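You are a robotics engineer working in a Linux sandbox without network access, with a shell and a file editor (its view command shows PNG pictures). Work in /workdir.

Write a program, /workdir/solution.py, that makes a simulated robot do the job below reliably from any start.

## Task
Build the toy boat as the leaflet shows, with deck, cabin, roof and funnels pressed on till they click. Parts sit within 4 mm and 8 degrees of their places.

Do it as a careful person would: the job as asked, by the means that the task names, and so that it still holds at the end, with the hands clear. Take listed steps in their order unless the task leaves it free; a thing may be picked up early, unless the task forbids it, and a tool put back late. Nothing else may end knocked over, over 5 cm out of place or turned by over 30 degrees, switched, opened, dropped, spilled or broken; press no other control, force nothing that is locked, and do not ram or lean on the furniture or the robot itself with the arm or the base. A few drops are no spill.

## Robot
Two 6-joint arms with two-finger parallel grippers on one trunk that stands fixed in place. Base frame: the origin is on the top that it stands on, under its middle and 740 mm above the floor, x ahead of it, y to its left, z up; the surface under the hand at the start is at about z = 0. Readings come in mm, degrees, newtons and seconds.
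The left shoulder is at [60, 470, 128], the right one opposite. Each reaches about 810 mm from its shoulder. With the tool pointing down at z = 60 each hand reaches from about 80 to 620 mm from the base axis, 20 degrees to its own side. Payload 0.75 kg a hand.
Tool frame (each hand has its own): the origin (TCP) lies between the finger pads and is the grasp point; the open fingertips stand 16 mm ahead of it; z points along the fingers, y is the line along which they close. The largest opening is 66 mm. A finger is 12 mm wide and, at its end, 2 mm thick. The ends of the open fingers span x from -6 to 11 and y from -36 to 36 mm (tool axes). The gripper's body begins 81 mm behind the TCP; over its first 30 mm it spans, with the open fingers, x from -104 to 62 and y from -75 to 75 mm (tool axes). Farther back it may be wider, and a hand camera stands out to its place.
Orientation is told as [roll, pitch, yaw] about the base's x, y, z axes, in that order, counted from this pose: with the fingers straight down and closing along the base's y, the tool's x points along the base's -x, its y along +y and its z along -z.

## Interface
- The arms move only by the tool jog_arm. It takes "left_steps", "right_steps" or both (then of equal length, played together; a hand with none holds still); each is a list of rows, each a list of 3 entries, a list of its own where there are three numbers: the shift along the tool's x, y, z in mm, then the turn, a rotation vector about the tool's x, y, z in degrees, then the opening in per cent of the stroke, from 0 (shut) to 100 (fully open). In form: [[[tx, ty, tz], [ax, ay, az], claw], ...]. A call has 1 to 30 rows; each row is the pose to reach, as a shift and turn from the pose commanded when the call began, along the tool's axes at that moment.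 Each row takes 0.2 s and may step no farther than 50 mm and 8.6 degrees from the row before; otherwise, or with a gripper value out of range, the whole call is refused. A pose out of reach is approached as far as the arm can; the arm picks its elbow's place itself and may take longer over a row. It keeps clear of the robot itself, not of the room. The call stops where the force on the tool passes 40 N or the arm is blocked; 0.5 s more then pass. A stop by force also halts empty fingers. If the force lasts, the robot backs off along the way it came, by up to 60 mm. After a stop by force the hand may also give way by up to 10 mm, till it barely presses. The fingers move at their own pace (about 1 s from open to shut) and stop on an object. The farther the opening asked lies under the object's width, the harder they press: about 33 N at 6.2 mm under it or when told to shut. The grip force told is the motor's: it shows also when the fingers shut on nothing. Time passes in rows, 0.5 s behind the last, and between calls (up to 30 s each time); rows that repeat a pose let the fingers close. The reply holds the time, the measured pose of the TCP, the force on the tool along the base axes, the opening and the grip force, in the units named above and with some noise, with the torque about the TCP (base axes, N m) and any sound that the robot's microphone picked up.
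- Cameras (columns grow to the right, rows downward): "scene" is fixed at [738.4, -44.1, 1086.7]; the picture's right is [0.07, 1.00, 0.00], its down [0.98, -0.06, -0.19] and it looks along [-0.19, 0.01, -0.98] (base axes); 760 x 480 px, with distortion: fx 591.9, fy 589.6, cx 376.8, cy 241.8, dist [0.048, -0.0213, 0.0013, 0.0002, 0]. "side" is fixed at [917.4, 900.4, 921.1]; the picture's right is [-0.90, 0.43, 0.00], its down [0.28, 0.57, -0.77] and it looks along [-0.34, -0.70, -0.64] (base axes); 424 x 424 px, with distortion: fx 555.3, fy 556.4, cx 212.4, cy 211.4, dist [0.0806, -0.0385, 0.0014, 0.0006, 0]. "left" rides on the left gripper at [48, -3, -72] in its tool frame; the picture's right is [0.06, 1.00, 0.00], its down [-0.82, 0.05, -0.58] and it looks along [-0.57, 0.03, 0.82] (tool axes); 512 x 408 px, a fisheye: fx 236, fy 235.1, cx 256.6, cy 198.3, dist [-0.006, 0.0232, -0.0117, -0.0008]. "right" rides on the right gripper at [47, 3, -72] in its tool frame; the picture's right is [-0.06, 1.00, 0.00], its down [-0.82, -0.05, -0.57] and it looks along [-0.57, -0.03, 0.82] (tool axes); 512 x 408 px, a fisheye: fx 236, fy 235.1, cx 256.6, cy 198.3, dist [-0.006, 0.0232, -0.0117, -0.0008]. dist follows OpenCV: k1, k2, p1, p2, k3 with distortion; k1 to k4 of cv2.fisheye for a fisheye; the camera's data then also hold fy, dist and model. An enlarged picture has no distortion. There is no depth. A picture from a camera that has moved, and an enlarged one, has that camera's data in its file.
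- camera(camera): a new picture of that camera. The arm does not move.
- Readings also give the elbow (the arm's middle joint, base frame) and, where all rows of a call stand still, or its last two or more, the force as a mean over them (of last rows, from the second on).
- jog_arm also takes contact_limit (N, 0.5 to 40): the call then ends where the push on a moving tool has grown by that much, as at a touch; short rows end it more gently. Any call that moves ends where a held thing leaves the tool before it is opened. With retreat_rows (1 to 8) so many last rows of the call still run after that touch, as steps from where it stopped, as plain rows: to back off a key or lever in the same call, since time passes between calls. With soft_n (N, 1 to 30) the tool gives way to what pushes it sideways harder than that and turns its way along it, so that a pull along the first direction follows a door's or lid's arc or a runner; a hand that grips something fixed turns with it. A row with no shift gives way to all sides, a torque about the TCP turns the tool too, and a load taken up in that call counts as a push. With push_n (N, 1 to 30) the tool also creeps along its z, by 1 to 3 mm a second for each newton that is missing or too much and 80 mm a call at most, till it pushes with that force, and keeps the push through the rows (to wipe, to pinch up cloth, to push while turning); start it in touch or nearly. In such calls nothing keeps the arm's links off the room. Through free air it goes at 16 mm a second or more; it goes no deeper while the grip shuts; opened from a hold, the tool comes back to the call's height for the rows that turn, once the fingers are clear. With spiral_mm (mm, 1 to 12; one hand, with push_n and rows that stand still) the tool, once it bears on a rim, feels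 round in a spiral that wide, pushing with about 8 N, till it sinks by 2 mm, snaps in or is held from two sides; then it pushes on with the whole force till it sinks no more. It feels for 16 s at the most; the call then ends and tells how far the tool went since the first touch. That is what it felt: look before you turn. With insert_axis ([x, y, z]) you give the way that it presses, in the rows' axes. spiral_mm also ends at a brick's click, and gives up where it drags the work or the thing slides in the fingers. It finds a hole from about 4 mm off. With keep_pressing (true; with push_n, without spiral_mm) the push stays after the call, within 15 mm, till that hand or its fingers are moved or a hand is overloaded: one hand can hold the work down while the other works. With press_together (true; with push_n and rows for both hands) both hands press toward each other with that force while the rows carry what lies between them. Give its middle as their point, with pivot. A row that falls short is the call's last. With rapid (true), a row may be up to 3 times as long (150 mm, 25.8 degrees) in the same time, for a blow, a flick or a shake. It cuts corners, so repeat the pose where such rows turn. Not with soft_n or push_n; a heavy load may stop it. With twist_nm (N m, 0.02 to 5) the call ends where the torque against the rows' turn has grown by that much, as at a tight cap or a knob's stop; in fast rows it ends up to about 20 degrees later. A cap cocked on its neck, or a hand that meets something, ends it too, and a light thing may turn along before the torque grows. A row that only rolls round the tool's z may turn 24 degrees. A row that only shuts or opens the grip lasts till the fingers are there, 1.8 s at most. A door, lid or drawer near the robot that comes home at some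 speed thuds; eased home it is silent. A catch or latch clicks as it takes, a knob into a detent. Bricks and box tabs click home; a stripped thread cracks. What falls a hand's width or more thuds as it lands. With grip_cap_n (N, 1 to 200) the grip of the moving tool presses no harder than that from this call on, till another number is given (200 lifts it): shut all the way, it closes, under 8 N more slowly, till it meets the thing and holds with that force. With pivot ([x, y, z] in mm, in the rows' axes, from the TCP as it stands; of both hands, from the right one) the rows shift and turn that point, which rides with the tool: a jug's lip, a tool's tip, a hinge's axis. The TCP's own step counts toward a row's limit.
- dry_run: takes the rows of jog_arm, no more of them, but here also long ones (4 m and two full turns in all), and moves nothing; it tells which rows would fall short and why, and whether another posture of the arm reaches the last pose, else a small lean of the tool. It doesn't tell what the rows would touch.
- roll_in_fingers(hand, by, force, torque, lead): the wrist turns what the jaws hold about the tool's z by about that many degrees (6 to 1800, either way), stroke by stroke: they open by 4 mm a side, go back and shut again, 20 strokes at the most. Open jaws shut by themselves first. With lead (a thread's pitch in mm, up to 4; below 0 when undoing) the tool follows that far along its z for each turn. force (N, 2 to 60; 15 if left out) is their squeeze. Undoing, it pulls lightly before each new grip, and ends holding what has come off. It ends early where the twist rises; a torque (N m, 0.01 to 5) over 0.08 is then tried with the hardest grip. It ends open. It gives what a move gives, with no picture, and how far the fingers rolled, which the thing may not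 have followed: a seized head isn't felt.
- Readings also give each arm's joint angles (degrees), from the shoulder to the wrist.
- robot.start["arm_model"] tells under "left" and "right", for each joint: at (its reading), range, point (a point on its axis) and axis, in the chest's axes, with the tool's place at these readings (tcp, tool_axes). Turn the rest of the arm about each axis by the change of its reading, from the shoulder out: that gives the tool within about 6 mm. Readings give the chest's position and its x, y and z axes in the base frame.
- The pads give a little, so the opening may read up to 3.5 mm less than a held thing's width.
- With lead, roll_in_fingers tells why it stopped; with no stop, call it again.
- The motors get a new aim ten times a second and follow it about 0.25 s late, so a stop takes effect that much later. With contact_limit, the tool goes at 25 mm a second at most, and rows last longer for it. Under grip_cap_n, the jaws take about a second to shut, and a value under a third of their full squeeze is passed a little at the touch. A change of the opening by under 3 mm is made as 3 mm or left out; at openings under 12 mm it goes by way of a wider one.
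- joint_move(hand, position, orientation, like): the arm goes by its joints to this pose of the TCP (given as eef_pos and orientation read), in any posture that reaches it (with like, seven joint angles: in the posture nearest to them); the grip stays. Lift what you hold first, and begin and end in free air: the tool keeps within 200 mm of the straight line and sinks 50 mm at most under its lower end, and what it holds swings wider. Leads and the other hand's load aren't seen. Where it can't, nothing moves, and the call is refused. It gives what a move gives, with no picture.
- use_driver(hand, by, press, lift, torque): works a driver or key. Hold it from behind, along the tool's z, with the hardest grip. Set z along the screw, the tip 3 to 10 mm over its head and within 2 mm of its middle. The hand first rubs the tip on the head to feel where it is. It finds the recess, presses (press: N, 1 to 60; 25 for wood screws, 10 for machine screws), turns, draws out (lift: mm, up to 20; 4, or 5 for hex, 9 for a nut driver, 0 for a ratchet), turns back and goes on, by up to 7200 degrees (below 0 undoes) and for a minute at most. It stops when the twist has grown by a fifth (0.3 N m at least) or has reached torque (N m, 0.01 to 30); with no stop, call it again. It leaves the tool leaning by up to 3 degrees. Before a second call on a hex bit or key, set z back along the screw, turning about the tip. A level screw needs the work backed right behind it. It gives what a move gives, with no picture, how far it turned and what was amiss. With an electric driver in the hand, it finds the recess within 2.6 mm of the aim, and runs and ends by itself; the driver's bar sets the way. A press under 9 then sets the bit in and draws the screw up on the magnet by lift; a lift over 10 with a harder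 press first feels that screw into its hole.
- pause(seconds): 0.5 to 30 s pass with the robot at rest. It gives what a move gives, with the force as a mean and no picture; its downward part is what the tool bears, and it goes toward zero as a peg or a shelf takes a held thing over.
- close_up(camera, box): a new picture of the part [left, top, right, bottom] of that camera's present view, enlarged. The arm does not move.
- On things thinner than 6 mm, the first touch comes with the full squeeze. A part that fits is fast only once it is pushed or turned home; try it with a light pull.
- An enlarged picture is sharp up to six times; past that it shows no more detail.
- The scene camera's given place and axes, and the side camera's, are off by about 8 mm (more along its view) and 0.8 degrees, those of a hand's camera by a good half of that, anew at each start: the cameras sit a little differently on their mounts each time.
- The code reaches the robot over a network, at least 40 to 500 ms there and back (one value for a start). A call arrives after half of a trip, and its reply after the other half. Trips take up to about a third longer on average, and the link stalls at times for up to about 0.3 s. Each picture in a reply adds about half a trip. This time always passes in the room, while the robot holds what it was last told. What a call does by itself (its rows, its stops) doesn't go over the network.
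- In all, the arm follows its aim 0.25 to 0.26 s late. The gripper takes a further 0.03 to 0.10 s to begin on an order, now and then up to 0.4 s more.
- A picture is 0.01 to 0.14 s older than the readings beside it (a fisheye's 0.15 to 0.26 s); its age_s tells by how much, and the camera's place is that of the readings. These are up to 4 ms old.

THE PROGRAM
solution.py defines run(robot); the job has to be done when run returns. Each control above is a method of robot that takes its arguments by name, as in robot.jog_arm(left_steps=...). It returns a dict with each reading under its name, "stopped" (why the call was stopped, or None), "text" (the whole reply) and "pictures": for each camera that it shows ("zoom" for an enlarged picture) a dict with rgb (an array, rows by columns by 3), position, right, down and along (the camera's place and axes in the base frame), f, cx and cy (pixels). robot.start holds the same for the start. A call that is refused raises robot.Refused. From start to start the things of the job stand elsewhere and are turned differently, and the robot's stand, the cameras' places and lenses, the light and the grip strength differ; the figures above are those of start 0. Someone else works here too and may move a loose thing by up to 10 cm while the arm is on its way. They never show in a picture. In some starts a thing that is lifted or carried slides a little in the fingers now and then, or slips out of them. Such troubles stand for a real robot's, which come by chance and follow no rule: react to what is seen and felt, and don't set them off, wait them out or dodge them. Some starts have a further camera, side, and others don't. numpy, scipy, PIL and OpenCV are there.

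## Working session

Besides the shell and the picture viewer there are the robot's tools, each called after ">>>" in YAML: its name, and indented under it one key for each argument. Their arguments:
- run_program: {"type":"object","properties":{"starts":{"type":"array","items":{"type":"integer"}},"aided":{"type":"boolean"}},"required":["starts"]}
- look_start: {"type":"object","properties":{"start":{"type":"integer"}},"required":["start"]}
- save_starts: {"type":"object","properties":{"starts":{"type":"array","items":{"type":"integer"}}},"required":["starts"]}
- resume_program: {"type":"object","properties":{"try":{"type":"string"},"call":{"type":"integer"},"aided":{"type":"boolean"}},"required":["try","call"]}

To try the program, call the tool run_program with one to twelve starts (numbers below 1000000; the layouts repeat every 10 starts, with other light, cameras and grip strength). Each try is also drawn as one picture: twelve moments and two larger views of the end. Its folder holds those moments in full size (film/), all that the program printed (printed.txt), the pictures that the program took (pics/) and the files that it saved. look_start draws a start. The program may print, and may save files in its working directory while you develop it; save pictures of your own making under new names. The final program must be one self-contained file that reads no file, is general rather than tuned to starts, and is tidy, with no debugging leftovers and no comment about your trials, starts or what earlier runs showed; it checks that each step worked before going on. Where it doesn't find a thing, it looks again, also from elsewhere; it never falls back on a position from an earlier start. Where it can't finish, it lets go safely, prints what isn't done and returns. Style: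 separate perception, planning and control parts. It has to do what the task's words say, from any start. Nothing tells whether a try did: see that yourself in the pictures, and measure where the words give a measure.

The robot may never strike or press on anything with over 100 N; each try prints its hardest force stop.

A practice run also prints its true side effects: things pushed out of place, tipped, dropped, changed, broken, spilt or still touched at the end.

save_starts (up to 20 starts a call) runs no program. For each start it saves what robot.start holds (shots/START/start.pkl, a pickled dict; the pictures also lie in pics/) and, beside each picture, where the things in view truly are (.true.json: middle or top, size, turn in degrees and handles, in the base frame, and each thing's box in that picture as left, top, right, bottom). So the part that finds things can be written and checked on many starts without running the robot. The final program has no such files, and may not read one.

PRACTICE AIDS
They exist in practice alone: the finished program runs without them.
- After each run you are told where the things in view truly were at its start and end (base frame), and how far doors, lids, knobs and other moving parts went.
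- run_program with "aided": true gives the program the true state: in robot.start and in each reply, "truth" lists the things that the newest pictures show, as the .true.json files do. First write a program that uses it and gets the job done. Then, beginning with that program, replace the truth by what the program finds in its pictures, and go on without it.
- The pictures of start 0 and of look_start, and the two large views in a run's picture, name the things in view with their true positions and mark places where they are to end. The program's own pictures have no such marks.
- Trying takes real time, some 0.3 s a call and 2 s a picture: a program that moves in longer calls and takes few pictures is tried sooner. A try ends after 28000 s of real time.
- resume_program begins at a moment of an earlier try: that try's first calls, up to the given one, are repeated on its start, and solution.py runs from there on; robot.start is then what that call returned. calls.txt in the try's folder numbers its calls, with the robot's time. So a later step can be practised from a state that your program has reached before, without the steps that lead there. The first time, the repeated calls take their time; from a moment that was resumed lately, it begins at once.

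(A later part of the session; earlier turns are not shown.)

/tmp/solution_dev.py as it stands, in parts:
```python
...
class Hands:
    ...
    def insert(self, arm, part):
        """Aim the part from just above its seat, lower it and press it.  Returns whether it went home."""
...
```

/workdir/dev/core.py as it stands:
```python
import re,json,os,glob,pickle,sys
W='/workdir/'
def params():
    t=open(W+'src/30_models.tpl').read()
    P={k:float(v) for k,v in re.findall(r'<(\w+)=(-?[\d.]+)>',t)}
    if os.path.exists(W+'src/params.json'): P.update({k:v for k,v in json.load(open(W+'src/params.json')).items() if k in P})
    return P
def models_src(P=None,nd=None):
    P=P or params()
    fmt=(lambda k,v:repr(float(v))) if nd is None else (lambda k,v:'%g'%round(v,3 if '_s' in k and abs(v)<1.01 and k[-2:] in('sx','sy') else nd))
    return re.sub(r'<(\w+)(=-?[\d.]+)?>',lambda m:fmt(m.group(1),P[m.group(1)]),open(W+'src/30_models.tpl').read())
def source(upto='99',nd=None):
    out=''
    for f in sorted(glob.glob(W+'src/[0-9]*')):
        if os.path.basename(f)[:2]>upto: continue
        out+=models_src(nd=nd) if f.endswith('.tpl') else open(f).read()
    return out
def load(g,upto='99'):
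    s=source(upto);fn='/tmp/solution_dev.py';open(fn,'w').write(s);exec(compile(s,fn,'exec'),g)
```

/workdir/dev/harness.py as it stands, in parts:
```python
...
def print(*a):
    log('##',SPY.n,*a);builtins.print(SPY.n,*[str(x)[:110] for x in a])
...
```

```bash
cd /workdir && cat src/60_plan.py; python - <<'E'
import sys;sys.path.insert(0,'dev')
import core
print(core.models_src(nd=1))
E
```

```text
# ======================================================================================
# Planning: room for the hand and the arm, grasps and routes
# ======================================================================================

PINCH = np.array([2.7, 0, 10.5])
TIP_AHEAD = 16.0
SPAN_LIMIT = 592.0
BEAM_BEND = 11.3 * DEG
TILTS = np.array([-30, -20, -10, 0, 10, 15, 20, 25, 30, 35, 40, 45]) * DEG


def tool_pose(place, heading, tilt):
    """The hand with its pinch at a place; a positive tilt points the fingers along the heading."""
    return pose(turn(UP * heading) @ turn(-EY * tilt) @ FINGERS_DOWN, place) @ shift(*-PINCH)


def raised(frame, height):
    return shift(0, 0, height) @ frame


def hand_solids(opening):
    """Boxes in the tool's frame: back z, front z, and x and y limits at the back and the front."""
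    h = opening / 2
    return np.array([[-40, TIP_AHEAD, -23, 19, h, h + 26, -2.2, 7.7, h, h + 2],
                     [-40, TIP_AHEAD, -23, 19, -h - 26, -h, -2.2, 7.7, -h - 2, -h],
                     [-60, -40, -30, 25, h, h + 32, -23, 19, h, h + 26],
                     [-60, -40, -30, 25, -h - 32, -h, -23, 19, -h - 26, -h],
                     [-80, -60] + [-30, 26, -h - 32, h + 32] * 2,
                     [-100, -79] + [-32, 32, -76, 76] * 2,
                     [-100, -62] + [30, 64, -15, 15] * 2,
                     [-145, -81] + [-112, -30, -25, 25] * 2,
                     [-215, -95] + [-35, 35, -40, 40] * 2], float)


def solid_corners(solids):
    return solids[:, [(2 + 4 * end + i, 4 + 4 * end + j, end) for end in (0, 1) for i in (0, 1) for j in (0, 1)]]


def solid_gaps(solids, points, most=17.0):
    """How near the points come to each solid, up to a most."""
    corners, near = solid_corners(solids), True
    for values, low, high in zip(points.T.astype(np.float32), corners.min(1).T - most, corners.max(1).T + most):
        near = near & (values > np.float32(low)[:, None]) & (values < np.float32(high)[:, None])
    solid, point = np.divmod(np.flatnonzero(near), len(points) or 1)
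    (x, y, z), rows = points[point].T, solids[solid].T
    share = np.clip((z - rows[0]) / (rows[1] - rows[0]), 0, 1)
    x0, x1, y0, y1 = rows[2:6] + share * (rows[6:] - rows[2:6])
    squares = sum(np.maximum(np.maximum(low - v, v - high), 0) ** 2 for v, low, high in ((x, x0, x1), (y, y0, y1), (z, *rows[:2])))
    return np.sqrt([squares[solid == k].min(initial=most ** 2) for k in range(len(solids))])


def leaflet_gap(points):
    """How far points are from the wedge between the shoulders that is left to the leaflet."""
    x, y, z = np.moveaxis(points, -1, 0)
    outside = np.maximum([145 - x, np.abs(y - 113) - 259, z - 268], 0)
    return np.maximum(np.linalg.norm(outside, axis=0), (x - 318) * 0.882 + z * 0.47)


def swing_of(linkage, tool):
    """The bearing of the wrist from the shoulder, and the hand's heading counted from it."""
    out = tool[:3, 3] - linkage.lengths[2] * tool[:3, 2] - linkage.shoulder
    bearing = np.arctan2(out[1], out[0])
    return bearing, wrapped(np.arctan2(-tool[0, 1], tool[1, 1]) - bearing)


def arm_margin(linkage, tool):
    """The least of what is left of the arm's reach and of its links' room over the leaflet."""
    upper, fore, hand = linkage.lengths
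    wrist = tool[:3, 3] - hand * tool[:3, 2]
    out = wrist - linkage.shoulder
    span, level = np.linalg.norm(out), unit(out * (1, 1, 0))
    if not 280 < span < SPAN_LIMIT:
        return min(SPAN_LIMIT - span, span - 280)
    rise = np.arcsin(out[2] / span) + np.arccos((upper ** 2 + span ** 2 - fore ** 2) / (2 * upper * span))
    elbow = linkage.shoulder + upper * (np.cos(rise) * level + np.sin(rise) * UP)
    beam = np.cos(rise + BEAM_BEND) * level + np.sin(rise + BEAM_BEND) * UP
    return min(SPAN_LIMIT - span, 3 * (leaflet_gap(linkage.shoulder + np.arange(100, 300, 8)[:, None] * beam).min() - 23),
               leaflet_gap(np.linspace(elbow, wrist, 8)).min() - 45)


class Clutter:
    """The things that stand about, as points."""

    def __init__(self, placed):
        self.points = np.vstack([np.zeros((0, 3))] + [carry(frame, thing.cloud()) for thing, frame in placed])

    def near(self, place, radius):
        nearby = Clutter([])
        nearby.points = self.points[np.linalg.norm(self.points[:, :2] - place[:2], axis=1) < radius]
        return nearby

    def gaps(self, tool, solids):
        """How near each solid comes to the parts or the leaflet, and, but for the fingers, the trays."""
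        corners = carry(tool, solid_corners(solids))
        gaps = np.minimum(solid_gaps(solids, carry(inverse(tool), self.points)), leaflet_gap(corners).min(1))
        gaps[2:] = np.minimum(gaps[2:], corners[2:, :, 2].min(1) - 18)
        return gaps


class Stance:
    """A way for the hand to be at a part: its pose in the part's frame, its opening and its cost."""

    def __init__(self, grasp, opening, cost):
        self.grasp, self.opening, self.cost = grasp, opening, cost


def grasp_pose(pinch, heading, tilt, floor):
    """The hand at a pinch, drawn back as far as keeps the fingertips off the floor."""
    grasp = tool_pose(pinch, heading, tilt)
    lowest = carry(grasp, [(-2.2, 0, TIP_AHEAD), (7.7, 0, TIP_AHEAD)])[:, 2].min()
    return grasp @ shift(0, 0, -max(0, floor + 0.3 - lowest) / np.cos(tilt))


class Site:
    """A part at a pose among other things, where a hand is to come down from `lift` above."""

    def __init__(self, part, frame, others, lift, leeway=0.0):
        self.part, self.frame, self.lift, self.leeway = part, frame, lift, leeway
        self.clutter, self.stances = Clutter(others + [(part, frame)]).near(frame[:3, 3], 230), {}

    def strain(self, arm, grasp):
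        """The cost of a grasp to the arm; infinite if it cannot reach."""
        tool = self.frame @ grasp
        reach, swing = arm_margin(arm.linkage, tool), abs(swing_of(arm.linkage, tool)[1])
        if reach > -2 * self.leeway:
            reach = min(reach, arm_margin(arm.linkage, raised(tool, self.lift)))
        if swing > (150 + 3 * self.leeway) * DEG or reach <= -2 * self.leeway:
            return np.inf
        return max(0, 30 - reach) / 3 + swing / (25 * DEG)

    def stance(self, grasp):
        """The stance with that grasp; its cost is infinite if there is no room for the hand."""
        if grasp.tobytes() not in self.stances:
            for spare in (14, 10, 6):
                opening = min(self.part.width + spare, STROKE)
                gaps = np.min([self.clutter.gaps(raised(self.frame @ grasp, height), hand_solids(opening))
                               for height in (0, 15, 35)], axis=0)
                fingers, body = gaps[:2].min(), gaps[2:].min()
                cramped, fits = body < 4 - self.leeway, fingers > min(spare / 2 - 1, 3) - self.leeway / 2
                if cramped or fits:
                    break
            cost = max(0, 16 - body) + 2 * max(0, 6 - fingers) + (14 - spare) / 2
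            self.stances[grasp.tobytes()] = Stance(grasp, opening, cost if fits and not cramped else np.inf)
        return self.stances[grasp.tobytes()]


def plan_leg(arms, part, start, goal, others, good=0.0, leeway=0.0):
    """The arm and the stance with which to take a part at `start` for `goal`, or None.

    `others` lists the other things with their poses.  A cost under `good` is good enough; the
    leeway cuts down the room that the hand and the arm keep.
    """
    here, there = Site(part, start, others, 45, leeway), Site(part, goal, others, part.depth + 20, leeway)
    steps = np.round(part.turns * len(part.headings) / (2 * np.pi)).astype(int)
    options = []
    for arm, pinch, tilt in itertools.product(arms, part.pinches, TILTS):
        grasps = [grasp_pose(pinch, heading, tilt, part.foot) for heading in part.headings]
        puts = np.array([there.strain(arm, grasp) for grasp in grasps])
        for k, grasp in enumerate(grasps if np.isfinite(puts).any() else []):
            strain = here.strain(arm, grasp) + abs(tilt - 8 * DEG) / (3 * DEG)
            options += [(strain + puts[j], arm, grasp, grasps[j]) for j in (k + steps) % len(grasps)]
    best, least = None, np.inf
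    for strain, arm, take, put in sorted(options, key=lambda option: option[0]):
        if strain >= least or least < good:
            break
        cost = strain + there.stance(put).cost
        if cost < least and cost + here.stance(take).cost < least:
            best, least = (arm, here.stance(take)), cost + here.stance(take).cost
    return best


def plan_put(arm, goal, others):
    """The turn on its goal and the stance with which to put down the part that an arm holds, or None."""
    part = arm.held
    site, best, least = Site(part, goal, others, part.depth + 20, 3.0), None, np.inf
    for spin in (upright((0, 0, 0), angle) for angle in part.turns):
        grasp = spin @ inverse(part.local)
        strain = site.strain(arm, grasp)
        if strain < least and strain + site.stance(grasp).cost < least:
            best, least = (spin, site.stance(grasp)), strain + site.stance(grasp).cost
    return best


def free_spots(part, arms, others):
    """Poses for a part on the bare table with room round them, the handiest for these arms first."""
    places = np.mgrid[350:620:10, -260:150:10, 0:1].reshape(3, -1).T.astype(float)
    rest = upright((0, 0, -part.foot), heading_of(part.pose))
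    radius = np.linalg.norm(part.cloud()[:, :2], axis=1).max()
    room = np.full(len(places), 30.0)
    for thing, frame in others:
        ring = cv2.convexHull(carry(frame, thing.cloud())[:, :2].astype(np.float32))
        room = np.minimum(room, [-cv2.pointPolygonTest(ring, place[:2], True) - radius for place in places])
    cost = np.max([np.linalg.norm(places - arm.linkage.shoulder, axis=1) for arm in arms], axis=0) - 3 * room
    cost += 2 * np.maximum(385 - places[:, 0], 0)
    cost[room < 8] = np.inf
    for _ in range(16):
        best = cost.argmin()
        if np.isinf(cost[best]):
            return
        yield shift(*places[best]) @ rest
        cost[np.linalg.norm(places - places[best], axis=1) < 25] = np.inf


def lookouts(arms, place, others):
    """Up to two poses, each with its arm, from which a hand's camera sees a place from different sides."""
    clutter, options, chosen = Clutter(others), [], []
    for arm, heading, height in itertools.product(arms, ANY_WAY, (150, 180)):
        tool = tool_pose(np.r_[place, height] - 120 * turn(UP * heading) @ EX, heading, -15 * DEG)
        swing = abs(swing_of(arm.linkage, tool)[1])
        if swing < 100 * DEG and arm_margin(arm.linkage, tool) > 10 and clutter.gaps(tool, hand_solids(STROKE)).min() > 16:
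            options.append((swing + height, heading, arm, tool))
    for _, heading, arm, tool in sorted(options, key=lambda option: option[0]):
        if len(chosen) < 2 and all(abs(wrapped(heading - other)) > 40 * DEG for other in chosen):
            chosen.append(heading)
            yield arm, tool


def glide(linkage, start, goal, share):
    """A pose part of the way between two, turning the way that the wrist's limits allow."""
    change = sum(swing_of(linkage, goal)) - sum(swing_of(linkage, start))
    rest = turn_vector(start[:3, :3].T @ turn(-UP * change) @ goal[:3, :3])
    return pose(turn(UP * change * share) @ start[:3, :3] @ turn(rest * share),
                start[:3, 3] + share * (goal[:3, 3] - start[:3, 3]))


def plan_route(linkage, start, goal, solids, clutter):
    """Poses a row apart: up, across as low as there is room, and down."""
    def line(first, second, pace):
        count = int(np.linalg.norm(second[:3, 3] - first[:3, 3]) / pace) + 1
        return [raised(first, (second[2, 3] - first[2, 3]) * (k + 1) / count) for k in range(count)]

    turning = abs(sum(swing_of(linkage, goal)) - sum(swing_of(linkage, start))) + abs(lean_of(goal) - lean_of(start))
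    count = int(max(np.linalg.norm(goal[:3, 3] - start[:3, 3]) / 25, turning / (7 * DEG))) + 2
    best, least = None, np.inf
    for height in min(start[2, 3], goal[2, 3]) + np.array([0, 20, 40, 60, 85, 110, 140]):
        first, last = (raised(end, max(0, height - end[2, 3])) for end in (start, goal))
        for inward in (0, 30, 60, 100):
            if height + inward / 2 > least:
                break
            across = [glide(linkage, first, last, k / count) for k in range(count + 1)]
            for k, row in enumerate(across):
                row[:2, 3] += inward * np.sin(np.pi * k / count) * unit(linkage.shoulder[:2] - row[:2, 3])
            cost = height + inward / 2 + 30 * sum(max(0, -arm_margin(linkage, row)) for row in across)
            for row in across if cost < least else []:
                cost += 30 * max(0, 16 - clutter.near(row[:3, 3], 200).gaps(row, solids).min())
            if cost < least:
                best, least = line(start, first, 20) + across[1:] + line(last, goal, 20), cost
    return best

# ======================================================================================
# Perception: the parts of the kit and the fingers
# ======================================================================================

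BLUE, YELLOW, RED, ORANGE, GREEN, BLACK, WHITE, GREY, NAVY, PLAIN = range(10)
NEUTRAL = (BLACK, WHITE, GREY, NAVY)


def boat_ring(half, z):
    half = np.array(half, float)
    ring = np.vstack([half * (1, -1), half[::-1]])
    return np.c_[ring, np.full(len(ring), z)]


def hull_shape():
    outer = [(-105, 18), (-97, 30), (-80, 35), (25, 35), (55, 31), (80, 21), (98, 9), (105, 2)]
    inner = [(-100.2, 15.9), (-93, 26.4), (-77.3, 31), (24.9, 31), (53.6, 27.3), (76.7, 18.4), (93.2, 7.8), (99.3, 1.6)]
    keel = np.array(outer) * (0.931, 0.847)
    floor = np.array(inner) * (0.95, 0.78)
    shape = Shape(1.5).loft([boat_ring(keel, 0), boat_ring(outer, 16.7), boat_ring(outer, 40), boat_ring(inner, 40),
                             boat_ring(inner, 16.7), boat_ring(floor, FLOOR_Z)], BLUE, levels=(0, 1, 2, 3))
    shape.drop(lambda p: (np.abs(p[:, 0] - NOTCH_X) < 4.5) & (p[:, 2] > 30))
    for side in (1, -1):
        for way in (1, -1):
            x = NOTCH_X + way * 4
            shape.line((x, side * 31, 40), (x, side * 35, 40), UP, -way * EX, BLUE)
            for y, out in ((31, -side), (35, side)):
                shape.line((x, side * y, 26), (x, side * y, 40), out * EY, -way * EX, BLUE)
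    for middle in POCKETS_X:
        for way in (1, -1):
            near, far, arm = (middle + way * d for d in (16, 19, 9))
            for y0, y1, x0 in ((-12, 12, near), (9, 12, arm), (-12, -9, arm)):
                shape.block((min(x0, far), y0, FLOOR_Z), (max(x0, far), y1, 12), 0, BLUE, foot=False)
    return shape


def deck_shape():
    edge = [(-105, 18), (-97, 30), (-80, 35), (25, 35), (55, 31), (80, 21), (98, 9), (105, 2)]
    top = np.array(edge) * (0.998, 0.98)
    shape = Shape(1.5).loft([boat_ring(edge, 4.9), boat_ring(edge, 6.9), boat_ring(top, DECK_TOP)], YELLOW)
    shape.cover([boat_ring(np.array(edge) * (0.9, 0.8), z) for z in (0, 4.9)], YELLOW)
    shape.curves[:, 15] = 0
    shape.step = 1.0
    shape.block((CABIN_X - 27.8, -14.8, DECK_TOP), (CABIN_X + 27.8, 14.8, 21.2), 0.4, YELLOW, foot=False)
    shape.lathe([(4.9, DECK_TOP, None), (4.9, 30.7, 0), (3.3, 35, 0)], YELLOW, (POST_X, 0))
    shape.lathe([(11.9, DECK_TOP, None), (11.9, 16.4, 0.4), (9.4, 16.4, 0.4), (9.4, DECK_TOP, None)],
                YELLOW, (CUP_X, 0))
    shape.lathe([(7.1, DECK_TOP, None), (7.1, 23.6, 0.4), (4.2, 23.6, 0.4), (4.2, DECK_TOP, None)],
                YELLOW, (SOCKET_X, 0))
    return shape


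def axle_shape():
    half = Shape().lathe([(6.1, 0, None), (6.1, 25.9, 0.5), (2.9, 25.9, None), (2.9, 37.7, 0)], YELLOW)
    for low, high in ((37.7, 39.8), (51.5, 53.5)):
        half.lathe([(18.8, low + 0.3, None), (18.8, low, 0), (25.5, low, 0), (25.5, high, 0), (18.8, high, 0),
                    (18.8, high - 0.3, None)], RED, sides=16)
    half.lathe([(22, 39.8, None), (22, 51.5, None)], RED)
    return Shape().add(half, pose(turn(EY * np.pi / 2))).add(half, pose(turn(-EY * np.pi / 2)))


def ballast_shape():
    """Its glossy sides mirror what is round it, so only the top counts as grey."""
    shape = Shape().block((-15, -8, 0), (15, 8, 21), 0.8, PLAIN, crease=0.5)
    shape.drop(lambda p: p[:, 2] > 19.9)
    return shape.block((-14.6, -7.6, 20.4), (14.6, 7.6, 22), 0.7, GREY, crease=0)


def cabin_shape():
    shape = Shape().block((-33, -19.9, 0), (33, 19.9, CABIN_TOP), 2.7, WHITE, crease=0.3)
    shape.block((-16.6, -9.2, CABIN_TOP), (16.6, 9.2, 39), 2.6, WHITE, foot=False)
    porthole = Shape().lathe([(5.5, 0, None), (5.5, 0.9, 0), (3.9, 0.9, 0), (3.9, 0.1, None)], PLAIN, sides=6)
    for side in (1, -1):
        for x in (-19, 0, 19):
            shape.add(porthole, pose(turn(-side * EX * np.pi / 2), (x, side * 19.9, 21.3)))
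    return shape


def roof_shape():
    shape = Shape().block((-38, -24.9, 0), (38, 24.9, ROOF_TOP), 4.2, RED, crease=0.2)
    for x in (-PEG_X, PEG_X):
        shape.lathe([(4.9, ROOF_TOP, None), (4.9, 18.1, 0), (3.5, 22, 0)], RED, (x, 0))
    return shape


def funnel_shape():
    return Shape().lathe([(10.4, 0, 0.5), (10.4, 20.3, 0), (10.4, 27, 0), (10.4, 36, 0.8),
                          (7.8, 36, 0.4), (7.8, 30, None)], [PLAIN, YELLOW, BLACK, BLACK, BLACK, BLACK])


def buoy_shape(paint):
    return Shape().lathe([(6.6, 5, None), (6.6, 0, 4.2), (16.3, 0, 4.1), (16.3, 10, 4.1), (6.6, 10, 4.2),
                          (6.6, 5, None)], paint, capped=False)


def captain_shape():
    shape = Shape().lathe([(8.8, 0, 1), (8.8, 20, 0), (7.2, 27, 0)], [PLAIN, NAVY, NAVY])
    shape.add(Shape().lathe([(8.8, 20 - 0.5, 0), (8.8 - 0.1, 20, None)], NAVY, crease=0))
    shape.lathe([(7.7, 23, 6.6), (7.7, 36.2, None)], PLAIN)
    return shape.lathe([(8.3, 36.2, 0.6), (8.3, 41, 0.6)], WHITE)


def mast_shape():
    shape = Shape().lathe([(3.8, 0, 1), (3.8, 48.8, None)], GREEN)
    shape.lathe([(9.3, 48.8, 1.7), (9.3, 63, 1.7), (4, 63, None), (4, 85.2, 0)], GREEN)
    return shape.lathe([(5.8, 85.2, 0.2), (5.8, 93, 0.2)], GREEN)


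def tray_shape():
    def ring(inset, z):
        x, y, cut = 110 - inset, 135 - inset, 6
        corner = np.array([(x, y - cut), (x - cut, y)])
        return np.c_[np.vstack([corner, corner[::-1] * (-1, 1), -corner, corner[::-1] * (1, -1)]), np.full(8, z)]

    return Shape(3.0).loft([ring(3, 0), ring(0, TRAY_RIM), ring(3, TRAY_RIM), ring(5, TRAY_FLOOR)], PLAIN,
                           levels=(1, 2, 3), uprights=False)


def finger_shape(opening, margin=0.0):
    """Both fingers in the tool's frame; with a margin, as a screen that hides a little more."""
    sections = ((19, -22.7, 5.7, 25.9, -40), (7.7, -2.2, 0, 1.8, 16 + margin))
    if margin:
        sections = ((24, -30, 6, 32, -70), (23, -25, 5, 30, -48)) + sections
    shape = Shape()
    for side in (1, -1):
        rings = [[(x, side * (opening / 2 + y), z) for x, y in ((far - margin, inner - margin / 3), (near + margin, inner - margin / 3),
                                                                (near + margin, outer + margin), (far - margin, outer + margin))][::side]
                 for near, far, inner, outer, z in sections]
        shape.loft(rings, BLACK, levels=(len(sections) - 1,))
    shape.curves[:, 15] = 0
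    return shape


TRAY_FLOOR, TRAY_RIM = 4.0, 13.0
FLOOR_Z, NOTCH_X, POCKETS_X = 5, -35, (-68, 30)
DECK_TOP, POST_X, CABIN_X, CUP_X, SOCKET_X = 8, -80.8, -19.9, 41.3, 75.3
CABIN_TOP, ROOF_TOP, PEG_X = 34.3, 10.5, 20
```

```bash
cd /workdir && grep -B1 -A1 -E " hover (aft weight|fore weight)" runs/026_start35/log.txt runs/026_start36/log.txt -h | cut -c1-170; grep -B1 -A3 -E " hover (cabin|roof|mast)" runs/026_start36/log.txt runs/026_start37/log.txt -h | grep -v " see " | cut -c1-170
```

```text
     trim False 3 calls 8s [ 0.3 -0.7 -2.1] -> [ 0.7 -0.2  1.5] [ 1.3 -0.6  0. ] sag [0.02, -1.67, -0.11, -0.06, -0.2, 0.05]
   155 hover aft weight [-0.7 -0.7  9.4] [-1.7  0.6 -0. ] F [ 1.1  1.  -2.1] w 15.0
   156 dip aft weight [-1.4 -0.3  6.2] [-1.6  0.9 -0.1] F [-4.8 -4.5  4.2] w 15.0
--
     trim False 3 calls 8s [ 1.8 -1.5  2.8] -> [0.5 0.1 1.6] [-0.9 -0.8 -0. ] sag [0.02, -1.67, -0.11, -0.06, -0.2, 0.05]
   165 hover aft weight [-0.6 -0.8  9.4] [0.5 0.7 0. ] F [ 2.4  2.5 -1.5] w 15.0
   166 dip aft weight [-1.4 -1.   7. ] [ 0.5  0.9 -0. ] F [-6.2 -5.6  3.8] w 15.0
--
     trim False 3 calls 12s [-3.   2.4  4.5] -> [ 0.3 -0.9  3. ] [ 0.8 -0.2 -0.1] sag [0.02, -1.67, -0.11, -0.06, -0.2, 0.05]
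   175 hover aft weight [-0.3 -0.1  8. ] [-1.2  0.2  0.1] F [ 5.3  4.4 -0.7] w 15.0
   176 dip aft weight [-1.  -0.3  6.3] [-1.3  0.3  0.1] F [0.6 1.3 8. ] w 15.0
--
     trim False 3 calls 5s [-0.1  1.  -2.4] -> [0.4 0.3 1.5] [ 1.6 -1.1 -0.2] sag [0.02, -1.63, -0.28, -0.06, -0.08, 0.06]
   208 hover aft weight [-0.4 -1.3  9.5] [-2.   1.   0.1] F [-0.9 -1.2 -3. ] w 15.0
   209 dip aft weight [-1.1 -1.2  6.9] [-1.8  1.2  0.1] F [-5.  -5.3  2.3] w 15.0
--
     trim True 2 calls 7s [-0.1 -0.   7.4] -> [ 0.  -0.4  1. ] [-1.1  0.8 -0.1] sag [0.02, -1.63, -0.28, -0.06, -0.08, 0.06]
   217 hover aft weight [ 0.3 -0.2 10.1] [ 0.7 -0.9  0.1] F [ 0.1 -0.3 -2.3] w 15.0
   218 dip aft weight [-1.   0.8  3.6] [ 1.1 -0.6  0.2] F [-3.8 -3.2  0.8] w 15.0
--
     trim False 3 calls 5s [-0.1  0.2 -2.4] -> [ 0.5 -0.1  0.5] [ 1.9 -0.5  0.5] sag [0.03, -1.64, -0.3, -0.09, -0.01, 0.07]
   248 hover fore weight [-0.3 -0.7 10.4] [-2.3  0.4 -0.5] F [-1.1 -2.9 -0.9] w 15.0
   249 dip fore weight [-1.   0.7  6.1] [-1.8  0.7 -0.4] F [-0.1  0.1  5.3] w 15.0
--
     trim False 3 calls 3s [ 1.4  0.  -2.2] -> [0.8 0.5 0.8] [ 2.5 -0.1  0.1] sag [0.0, -1.53, -0.72, 0.05, 0.09, 0.01]
   173 hover aft weight [-1.1  0.3 10.2] [-2.1  0.2 -0. ] F [ 4.9  6.4 -1.8] w 15.0
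   174 dip aft weight [-1.9  0.5  6.5] [-2.3  0.3 -0.1] F [0.  0.6 5. ] w 15.0
--
     trim False 3 calls 11s [ 0.1  0.5 -2.4] -> [ 1.2 -0.8 -1.9] [ 0.4 -0.4  0.1] sag [0.0, -1.53, -0.72, 0.05, 0.09, 0.01]
   183 hover aft weight [-1.4  1.7 12.9] [ 0.   0.5 -0.1] F [-1.2 -0.9 -0.5] w 15.0
   184 dip aft weight [-1.6  1.   7.4] [-0.5  0.5 -0.3] F [-4.9 -6.1  2.4] w 15.0
--
     trim False 3 calls 3s [ 0.9 -0.3 -0.1] -> [-0.1 -0.1 -1.4] [ 2.3 -0.4 -0.1] sag [0.01, -1.41, -0.62, 0.03, 0.03, 0.01]
   221 hover fore weight [ 0.3 -0.9 12.4] [-2.7  0.2  0.1] F [-4.8 -5.8 -2.3] w 15.0
   222 dip fore weight [-0.6  1.7  0.4] [-1.5  0.6  0.2] F [-6.3 -8.8 -0.9] w 15.0
     trim False 3 calls 4s [-1.1 -1.9  0.4] -> [-0.6 -0.4  0. ] [ 1.2  0.5 -0.2] sag [0.01, -1.35, -1.0, 0.04, 0.12, 0.08]
   337 hover cabin [ 0.3  0.3 17. ] [-1.2 -0.2  0.2] F [-1.   1.8  0.2] w 39.0
   338 dip cabin [ 0.3  2.9 12.7] [-1.  -0.2 -0.3] F [-1.7  3.3  5.8] w 39.0
   339 down cabin [-3.3  2.9 12.5] [-0.2  1.7 -0.4] F [ 0.1 -1.8 13.7] w 39.0
--
     trim False 3 calls 11s [-0.3 -2.3  0.8] -> [-0.5 -1.   0.2] [ 0.8 -0.   0. ] sag [0.01, -1.35, -1.0, 0.08, 0.12, 0.08]
   345 hover cabin [ 0.2  0.9 16.8] [-0.8  0.4 -0. ] F [ 0.8 -0.7 -1.2] w 39.0
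   346 dip cabin [ 0.6  2.5 12.6] [-0.9  0.3 -0. ] F [-0.8  2.9  4.1] w 39.0
   347 down cabin [-3.2  2.7 12.7] [-0.2  1.6 -0.5] F [-2.2  1.2 13.1] w 39.0
--
     trim True 2 calls 7s [-1.3 -2.4 -0.1] -> [-0.3  0.2 -0.8] [ 1.  -0.2  0. ] sag [0.01, -1.3, -1.0, 0.08, 0.12, 0.08]
   352 hover cabin [-0.1 -0.2 17.8] [-0.9  0.5 -0. ] F [ 2.1 -2.5 -0.9] w 39.0
   353 dip cabin [0.6 1.2 7.7] [-1.  -0.2 -0.2] F [-2.8  3.4  1. ] w 39.0
   354 down cabin [-0.5  1.5  1. ] [ 0.1  0.4 -0.3] F [ 0.7 -0.2  9.8] w 39.0
--
     trim True 2 calls 10s [-0.7 -1.4 -0.6] -> [ 0.5 -0.4 -1. ] [0.1 0.  0.1] sag [0.01, -1.12, -1.47, 0.12, 0.37, 0.15]
   386 hover roof [-0.7  0.4  9.5] [-0.   0.3 -0.1] F [-1.   1.8 -1.4] w 49.2
   387 dip roof [-1.   2.   5.1] [-0.   0.3 -0. ] F [-0.9  2.7  4.5] w 49.2
   388 down roof [-2.4  2.2  5.1] [ 0.2  0.8 -0.2] F [ 1.8 -3.6 12.7] w 49.2
--
     trim False 3 calls 7s [ 1.1 -2.4  1.6] -> [-0.  -1.5  0.6] [ 0.7  0.1 -0.1] sag [0.01, -1.12, -1.47, 0.12, 0.42, 0.15]
   394 hover roof [-0.2  1.5  7.9] [-0.7  0.2  0.1] F [ 3.4 -3.3  1.5] w 49.2
   395 dip roof [-0.4  2.9  4.9] [-0.8  0.   0. ] F [-2.4  1.8  3.7] w 49.2
   396 down roof [-2.5  3.3  5. ] [ 0.1  0.9 -0.1] F [ 1.9 -2.6 13.7] w 49.2
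--
     trim False 3 calls 11s [-0.4 -3.3  1.1] -> [-0.1 -0.5 -1.5] [ 0.7  0.6 -0.2] sag [0.01, -1.12, -1.47, 0.12, 0.47, 0.15]
   402 hover roof [-0.1  0.6 10. ] [-0.7 -0.2  0.2] F [-2.2  2.7 -0.4] w 49.2
   403 dip roof [-0.5  2.   4.2] [-0.6 -0.5  0.4] F [-0.5  1.8  5.7] w 49.2
   404 down roof [0.5 1.3 2. ] [0.1 0.2 0.3] F [ 3.3 -4.1  0.9] w 49.2
--
     trim False 3 calls 8s [ 1.1 -3.2  0.4] -> [-0.  -0.9  1.6] [-1.   0.2  0. ] sag [0.01, -0.97, -1.38, 0.22, 0.61, 0.15]
   614 hover mast [-0.1  0.7 17.9] [ 0.6  0.1 -0. ] F [ 2.5 -2.7  0.2] w 17.4
   615 dip mast [-0.6  1.7 14.4] [ 1.  -0.1 -0.1] F [-4.3  7.   3. ] w 17.4
   616 down mast [-0.8  1.5 -0.5] [ 0.2  0.1 -0.1] F [ 4.3 -4.3  8.8] w 17.4
--
     trim True 0 calls 0s [-0.3  0.5  0.8] -> [-0.3  0.5  0.8] [ 0.1  0.9 -0.4] sag [0.0, -1.43, -0.57, 0.11, -0.0, 0.04]
   323 hover cabin [ 0.  -0.5 16.2] [-0.1 -0.6  0.4] F [ 0.1 -0.3  2.1] w 38.9
   324 dip cabin [ 1.  -0.2  6.7] [-0.3 -1.4  0.7] F [-3.5  4.9  1. ] w 38.9
   325 down cabin [ 0.9  0.7 -1.8] [-0.1 -0.4  0.1] F [-0.4 -0.2  6.1] w 38.9
--
     trim False 3 calls 10s [-0.2 -0.6 -0.9] -> [ 1.8 -2.1 -3.9] [0.  0.5 0.1] sag [0.0, -1.41, -0.51, 0.17, -0.04, -0.02]
   356 hover roof [-2.   2.1 12.4] [-0.  -0.2 -0.1] F [-0.1 -0.6  0. ] w 49.0
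   357 dip roof [-2.7  2.9  4.6] [-0.1 -0.7  0. ] F [-0.4  2.   5.7] w 49.0
   358 down roof [-1.2  2.1  4.9] [ 0.   0.6 -0.1] F [ 4.8 -8.   5.8] w 49.0
--
     trim False 3 calls 13s [-0.9 -0.5  2.7] -> [ 0.8 -1.2 -2.3] [ 0.3  0.3 -0.4] sag [0.0, -1.41, -0.51, 0.17, 0.01, -0.02]
   364 hover roof [-1.   1.2 10.8] [-0.3  0.1  0.4] F [-2.   4.9  0.3] w 49.0
   365 dip roof [-1.1  2.   4.6] [-0.4 -0.3  0.4] F [-3.7  4.3  3.4] w 49.0
   366 down roof [-1.3  2.   4.9] [0.  0.7 0.4] F [ 4.3 -6.   5.4] w 49.0
--
     trim True 1 calls 2s [-0.  -1.9 -0.9] -> [ 0.4 -0.3 -1.6] [ 0.5  0.3 -0. ] sag [0.0, -1.41, -0.43, 0.17, -0.04, -0.02]
   370 hover roof [-0.6  0.3 10. ] [-0.4  0.   0. ] F [-0.8  0.9 -0.4] w 49.0
   371 dip roof [0.6 0.3 1.2] [-0.6 -0.8  0.3] F [-1.3  0.9  3.1] w 49.0
   372 down roof [0.8 0.9 0.8] [0.1 0.2 0.4] F [ 5.4 -6.5  4. ] w 49.0
--
     trim False 3 calls 16s [-0.  -0.8 -0.7] -> [ 0.8 -1.3  1.8] [-0.7  0.1 -0. ] sag [0.0, -1.03, -0.45, 0.23, 0.0, 0.01]
   566 hover mast [-0.9  1.1 17.7] [0.3 0.1 0. ] F [-1.   0.6 -1.3] w 17.6
   567 dip mast [-1.7  1.6 13.4] [0.6 0.2 0. ] F [-2.   4.4  3.9] w 17.6
   568 down mast [-4.1 -3.6 12.6] [-1.3  1.2  0.1] F [ 2.5 -5.6 18.1] w 17.6
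--
     trim False 3 calls 4s [ 2.4 -1.7  3.1] -> [ 1.9 -0.1 -2.2] [-0.9  0.  -0. ] sag [0.0, -1.33, -0.31, 0.19, -0.05, -0.01]
   574 hover mast [-2.  -0.2 21.7] [0.6 0.2 0. ] F [ 1.9 -4.1  1.3] w 17.6
   575 dip mast [-2.6  0.4 14.2] [ 1.2 -0.1  0.1] F [-3.3  5.4  2.6] w 17.6
   576 down mast [-3.7 -1.2 13.8] [-1.3  1.1 -0.1] F [ 1.1 -3.5 12.7] w 17.6
--
     trim False 3 calls 10s [-0.1 -2.5  0.9] -> [ 0.7 -1.4  1.4] [-0.6  0.4 -0.1] sag [0.0, -1.33, -0.31, 0.19, -0.1, -0.01]
   582 hover mast [-0.9  1.1 18.1] [ 0.2 -0.1  0.1] F [ 2.8 -2.3  1.4] w 17.6
   583 dip mast [-1.7  2.6 14.1] [ 0.7 -0.2  0. ] F [-2.7  4.8  2.4] w 17.6
   584 down mast [-5.2 -2.8 13.3] [-1.5  1.3  0.1] F [ 1.9 -4.7 19.4] w 17.6
--
     trim True 1 calls 4s [-0.5 -0.8  1.9] -> [-0.3 -0.1  0.5] [-0.8  0.3 -0. ] sag [0.0, -1.46, -0.24, 0.19, -0.14, -0.01]
   588 hover mast [ 0.2 -0.2 19. ] [ 0.4 -0.1  0. ] F [ 0.3 -0.9 -1.4] w 17.6
   589 dip mast [-0.3  1.4 14.2] [ 0.8 -0.1  0.1] F [-2.8  2.7  3.3] w 17.6
   590 down mast [ 0.3  1.1 -1. ] [ 0.1 -0.   0. ] F [ 1.  -1.5  3.3] w 17.6
```

```bash
cd /workdir && python - <<'E'
import json,glob,numpy as np
np.set_printoptions(suppress=True,precision=2,linewidth=200)
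for run in ['runs/026_start36','runs/026_start37','runs/026_start35']:
    L=[json.loads(l) for l in open(run+'/arm.jsonl')]
    for k,r in enumerate(L):
        if r['by']=='dip':
            p=L[k-1]
            print(run[-2:],r['n'],r['side'][0],'%-11s'%r['held'],r['rows'],'d',np.degrees(np.subtract(r['joints'],r['before'])),'lead-sag',np.degrees(np.subtract(r['lead'],r['sag'])),'prev',p['by'],np.degrees(np.subtract(p['lead'],p['sag'])))
E
```

```text
36 174 r aft weight  10 d [ 0.03  0.49 -0.19  0.14 -0.12  0.04] lead-sag [-0.03  1.38  0.19 -0.14  0.12 -0.04] prev trim [ 0.02 -1.28  0.34 -0.22  0.05  0.05]
36 184 r aft weight  13 d [-0.01  0.75 -0.34  0.13  0.18  0.04] lead-sag [ 0.01  1.38  0.34 -0.13 -0.18 -0.04] prev trim [-0.    0.48  0.48 -0.27  0.11 -0.07]
36 222 r fore weight 12 d [-0.01  1.18  0.03 -0.    0.03 -0.08] lead-sag [ 0.01  0.85 -0.03  0.   -0.03  0.08] prev trim [ 0.03  0.02  0.22 -0.01 -0.26 -0.12]
36 260 r axle        13 d [-0.01  0.89  0.13  0.16 -0.23 -0.04] lead-sag [ 0.01  1.27 -0.13 -0.16  0.23  0.04] prev trim [-0.04  0.22 -0.04 -0.07 -0.44  0.05]
36 301 r deck        11 d [-0.01  0.74 -0.21  0.11 -0.05 -0.02] lead-sag [ 0.01  1.21  0.21 -0.11  0.05  0.02] prev trim [ 0.03 -0.01  0.25  0.02  0.4  -0.27]
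36 338 l cabin       11 d [ 0.12  0.35  0.28  0.63 -0.66 -0.68] lead-sag [-0.12  1.48 -0.28 -0.63  0.66  0.68] prev trim [-0.02  0.    0.01 -0.29 -0.46  0.34]
36 346 l cabin       11 d [ 0.23  0.31  0.29 -0.91 -0.48  0.96] lead-sag [-0.23  1.49 -0.29  0.91  0.48 -0.96] prev trim [-0.17  0.01 -0.46 -0.1   0.34  0.04]
36 353 l cabin       12 d [ 0.11  0.94  0.11  0.11 -0.35 -0.18] lead-sag [-0.11  0.96 -0.11 -0.11  0.35  0.18] prev trim [-0.13  0.36 -0.21  0.61  0.4  -0.67]
36 387 l roof        12 d [ 0.19  0.36  0.19 -0.23 -0.46  0.41] lead-sag [-0.19  1.55 -0.19  0.23  0.46 -0.41] prev trim [-0.14  0.15 -0.01  0.05  0.18 -0.19]
36 395 l roof        10 d [ 0.17  0.32 -0.05 -0.2  -0.07  0.2 ] lead-sag [-0.17  1.44  0.05  0.2   0.07 -0.2 ] prev trim [-0.34  0.06  0.4   0.31  0.12 -0.43]
36 403 l roof        13 d [ 0.15  0.57  0.03 -0.14 -0.3   0.4 ] lead-sag [-0.15  1.39 -0.03  0.14  0.3  -0.4 ] prev trim [-0.1   0.45 -0.25 -0.4  -0.28 -0.02]
36 447 l aft funnel  11 d [ 0.01  0.86  0.14  0.09 -0.2  -0.14] lead-sag [-0.01  0.95 -0.14 -0.09  0.2   0.14] prev trim [-0.16  0.06 -0.28 -0.22  0.38 -0.05]
36 482 l fore funnel 10 d [ 0.09  0.38  0.05  0.02 -0.33  0.16] lead-sag [-0.09  1.39 -0.05 -0.02  0.33 -0.16] prev trim [-0.15 -0.02 -0.22 -0.23  0.34 -0.19]
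36 521 r orange buoy 7 d [-0.02  1.01 -0.13  0.06  0.12 -0.08] lead-sag [ 0.02  0.51  0.13 -0.06 -0.12  0.08] prev trim [-0.01 -1.47  0.19  0.03  0.19  0.07]
36 552 r white buoy  9 d [ 0.02  0.8   0.15  0.02 -0.25  0.06] lead-sag [-0.02  0.94 -0.15 -0.02  0.25 -0.06] prev trim [ 0.02 -0.13 -0.3   0.11  0.47 -0.21]
36 585 l captain     13 d [ 0.03  0.97  0.    0.2  -0.11 -0.06] lead-sag [-0.03  1.12 -0.   -0.2   0.11  0.06] prev trim [-0.14  0.81  0.15 -0.27 -0.05  0.21]
36 615 l mast        9 d [0.05 0.35 0.03 0.09 0.02 0.03] lead-sag [-0.05  1.44 -0.03 -0.09 -0.02 -0.03] prev trim [-0.16 -0.34  0.19 -0.01 -0.06 -0.29]
37 170 r aft weight  14 d [ 0.02  1.03  0.23 -0.13 -0.11  0.06] lead-sag [-0.02  1.19 -0.23  0.13  0.11 -0.06] prev trim [ 0.22  0.12  0.58 -0.22 -0.28  0.21]
37 211 r fore weight 12 d [ 0.05  0.49  0.34 -0.13 -0.28  0.06] lead-sag [-0.05  1.56 -0.34  0.13  0.28 -0.06] prev trim [-0.01  1.39 -0.55  0.34 -0.   -0.01]
37 254 r axle        11 d [ 0.    0.99 -0.03 -0.06 -0.02 -0.04] lead-sag [-0.    0.98  0.03  0.06  0.02  0.04] prev trim [-0.07 -1.    0.03 -0.12  0.06  0.02]
37 293 r deck        10 d [-0.06  0.43  0.15  0.19 -0.22  0.01] lead-sag [ 0.06  1.44 -0.15 -0.19  0.22 -0.01] prev trim [-0.15 -0.09  0.08  0.09 -0.14  0.04]
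37 324 l cabin       10 d [ 0.2   0.88  0.02 -1.3  -0.04  1.44] lead-sag [-0.2   0.88 -0.02  1.3   0.04 -1.44] prev follow [ 0.03  0.84  0.7   0.65 -0.63 -0.8 ]
37 357 l roof        15 d [ 0.12  0.85 -0.16 -0.24 -0.17  0.3 ] lead-sag [-0.12  1.33  0.16  0.24  0.17 -0.3 ] prev trim [-0.01 -0.46  0.37 -0.07 -0.52  0.05]
37 365 l roof        13 d [ 0.12  0.59  0.01 -0.25 -0.19  0.31] lead-sag [-0.12  1.44 -0.01  0.25  0.19 -0.31] prev trim [-0.    0.24 -0.05  0.25 -0.38 -0.38]
37 371 l roof        13 d [ 0.12  0.69  0.21 -0.56 -0.07  0.72] lead-sag [-0.12  1.28 -0.21  0.56  0.07 -0.72] prev trim [ 0.02 -0.    0.1  -0.29 -0.03  0.28]
37 403 l aft funnel  12 d [ 0.08  1.   -0.06 -0.14  0.17  0.2 ] lead-sag [-0.08  0.91  0.06  0.14 -0.17 -0.2 ] prev trim [-0.09  0.18 -0.1   0.09  0.16 -0.1 ]
37 436 l fore funnel 15 d [ 0.06  1.4  -0.18 -0.11  0.09  0.25] lead-sag [-0.06  0.82  0.18  0.11 -0.09 -0.25] prev trim [-0.04  0.05 -0.06 -0.2  -0.17 -0.31]
37 471 r orange buoy 8 d [ 0.01  0.53  0.02  0.01 -0.24 -0.04] lead-sag [-0.01  1.08 -0.02 -0.01  0.24  0.04] prev trim [ 0.01 -1.45  0.51 -0.    0.02  0.02]
37 503 r white buoy  7 d [ 0.04  0.57  0.07 -0.11 -0.08  0.05] lead-sag [-0.04  0.99 -0.07  0.11  0.08 -0.05] prev trim [-0.06 -1.67  0.    0.15 -0.23 -0.31]
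37 535 l captain     13 d [ 0.08  0.96  0.01 -0.29 -0.09  0.3 ] lead-sag [-0.08  1.2  -0.01  0.29  0.09 -0.3 ] prev trim [-0.13  0.59 -0.18 -0.2  -0.26 -0.17]
37 567 l mast        9 d [-0.01  0.39  0.14  0.22 -0.24 -0.07] lead-sag [ 0.01  1.39 -0.14 -0.22  0.24  0.07] prev trim [-0.13 -0.41 -0.25 -0.26 -0.22 -0.11]
37 575 l mast        13 d [ 0.03  0.84 -0.01  0.11 -0.13  0.09] lead-sag [-0.03  1.38  0.01 -0.11  0.13 -0.09] prev trim [-0.19  0.01  0.58 -0.25 -0.   -0.18]
37 583 l mast        10 d [ 0.06  0.42  0.01  0.23  0.06 -0.04] lead-sag [-0.06  1.4  -0.01 -0.23 -0.06  0.04] prev trim [-0.18  0.31  0.08  0.15  0.35 -0.34]
37 589 l mast        11 d [ 0.06  0.31  0.36  0.19 -0.28  0.05] lead-sag [-0.06  1.62 -0.36 -0.19  0.28 -0.05] prev trim [ 0.1  -0.85 -0.47 -0.2  -0.11  0.11]
35 156 r aft weight  9 d [ 0.05  0.17  0.3  -0.29 -0.35  0.18] lead-sag [-0.05  1.61 -0.3   0.29  0.35 -0.18] prev trim [ 0.02  0.03 -0.28  0.08  0.52  0.02]
35 166 r aft weight  9 d [-0.01  0.17  0.12 -0.19 -0.27 -0.01] lead-sag [ 0.01  1.6  -0.12  0.19  0.27  0.01] prev trim [ 0.07 -0.75 -0.17  0.17 -0.17 -0.08]
35 176 r aft weight  8 d [-0.03  0.04  0.23 -0.1  -0.35 -0.05] lead-sag [ 0.03  1.58 -0.23  0.1   0.35  0.05] prev trim [ 0.02 -0.67  0.    0.3   0.39  0.22]
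35 209 r aft weight  9 d [-0.    0.32 -0.08 -0.15  0.    0.04] lead-sag [ 0.    1.47  0.08  0.15 -0.   -0.04] prev trim [ 0.   -1.36 -0.46  0.17  0.1   0.08]
35 218 r aft weight  10 d [-0.01  0.45  0.42 -0.22 -0.42 -0.05] lead-sag [ 0.01  1.39 -0.42  0.22  0.42  0.05] prev trim [ 0.04 -0.88  0.02  0.27 -0.07  0.04]
35 249 r fore weight 10 d [ 0.02  0.36  0.11 -0.11  0.1  -0.  ] lead-sag [-0.02  1.47 -0.11  0.11 -0.1   0.  ] prev trim [-0.02 -0.02  0.02  0.08 -0.1  -0.11]
35 278 r axle        10 d [ 0.02  0.86  0.06 -0.06 -0.06  0.1 ] lead-sag [-0.02  0.93 -0.06  0.06  0.06 -0.1 ] prev follow [ 0.15  0.81  0.61 -0.27 -0.46  0.25]
35 310 r deck        11 d [-0.01  0.85 -0.42 -0.11  0.03  0.18] lead-sag [ 0.01  1.05  0.42  0.11 -0.03 -0.18] prev trim [ 0.07  0.14  0.38  0.11  0.04 -0.  ]
35 344 l cabin       13 d [-0.08  0.36  0.13  0.68  0.18 -0.41] lead-sag [ 0.08  1.64 -0.13 -0.68 -0.18  0.41] prev trim [-0.02  0.02  0.83  0.38 -0.99 -0.52]
35 378 l roof        15 d [-0.05  0.86 -0.21  0.07  0.36 -0.06] lead-sag [ 0.05  1.29  0.21 -0.07 -0.36  0.06] prev trim [ 0.16  0.44  0.49 -0.34 -0.16  0.39]
35 413 l aft funnel  10 d [ 0.    1.04 -0.1   0.19 -0.07 -0.01] lead-sag [-0.    0.69  0.1  -0.19  0.07  0.01] prev trim [-0.03 -0.92 -0.39 -0.24 -0.31  0.08]
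35 445 l fore funnel 11 d [-0.02  0.66 -0.16  0.21  0.02  0.03] lead-sag [ 0.02  1.16  0.16 -0.21 -0.02 -0.03] prev trim [-0.04 -0.02  0.24 -0.21  0.21 -0.22]
35 477 r orange buoy 8 d [-0.02  0.63 -0.18 -0.11 -0.19  0.02] lead-sag [ 0.02  1.03  0.18  0.11  0.19 -0.02] prev trim [ 0.11 -1.39  0.02  0.2  -0.1   0.17]
35 508 r white buoy  11 d [ 0.05  1.12 -0.   -0.12  0.12  0.03] lead-sag [-0.05  0.83  0.    0.12 -0.12 -0.03] prev trim [ 0.2  -1.46  0.9   0.04 -0.12 -0.13]
35 537 l captain     12 d [-0.14  0.98 -0.19  0.28  0.12 -0.17] lead-sag [ 0.14  1.03  0.19 -0.28 -0.12  0.17] prev trim [ 0.1   0.45 -0.34 -0.03  0.25 -0.24]
35 565 l captain     12 d [-0.02  1.01 -0.04  0.1   0.06  0.05] lead-sag [ 0.02  0.99  0.04 -0.1  -0.06 -0.05] prev follow [-0.03  1.17  0.28 -0.21  0.02  0.2 ]
35 592 l mast        12 d [-0.09  1.47 -0.01  0.11 -0.03 -0.03] lead-sag [ 0.09  0.63  0.01 -0.11  0.03  0.03] prev follow [ 0.31  0.52  0.62 -0.58 -0.32  0.07]
```

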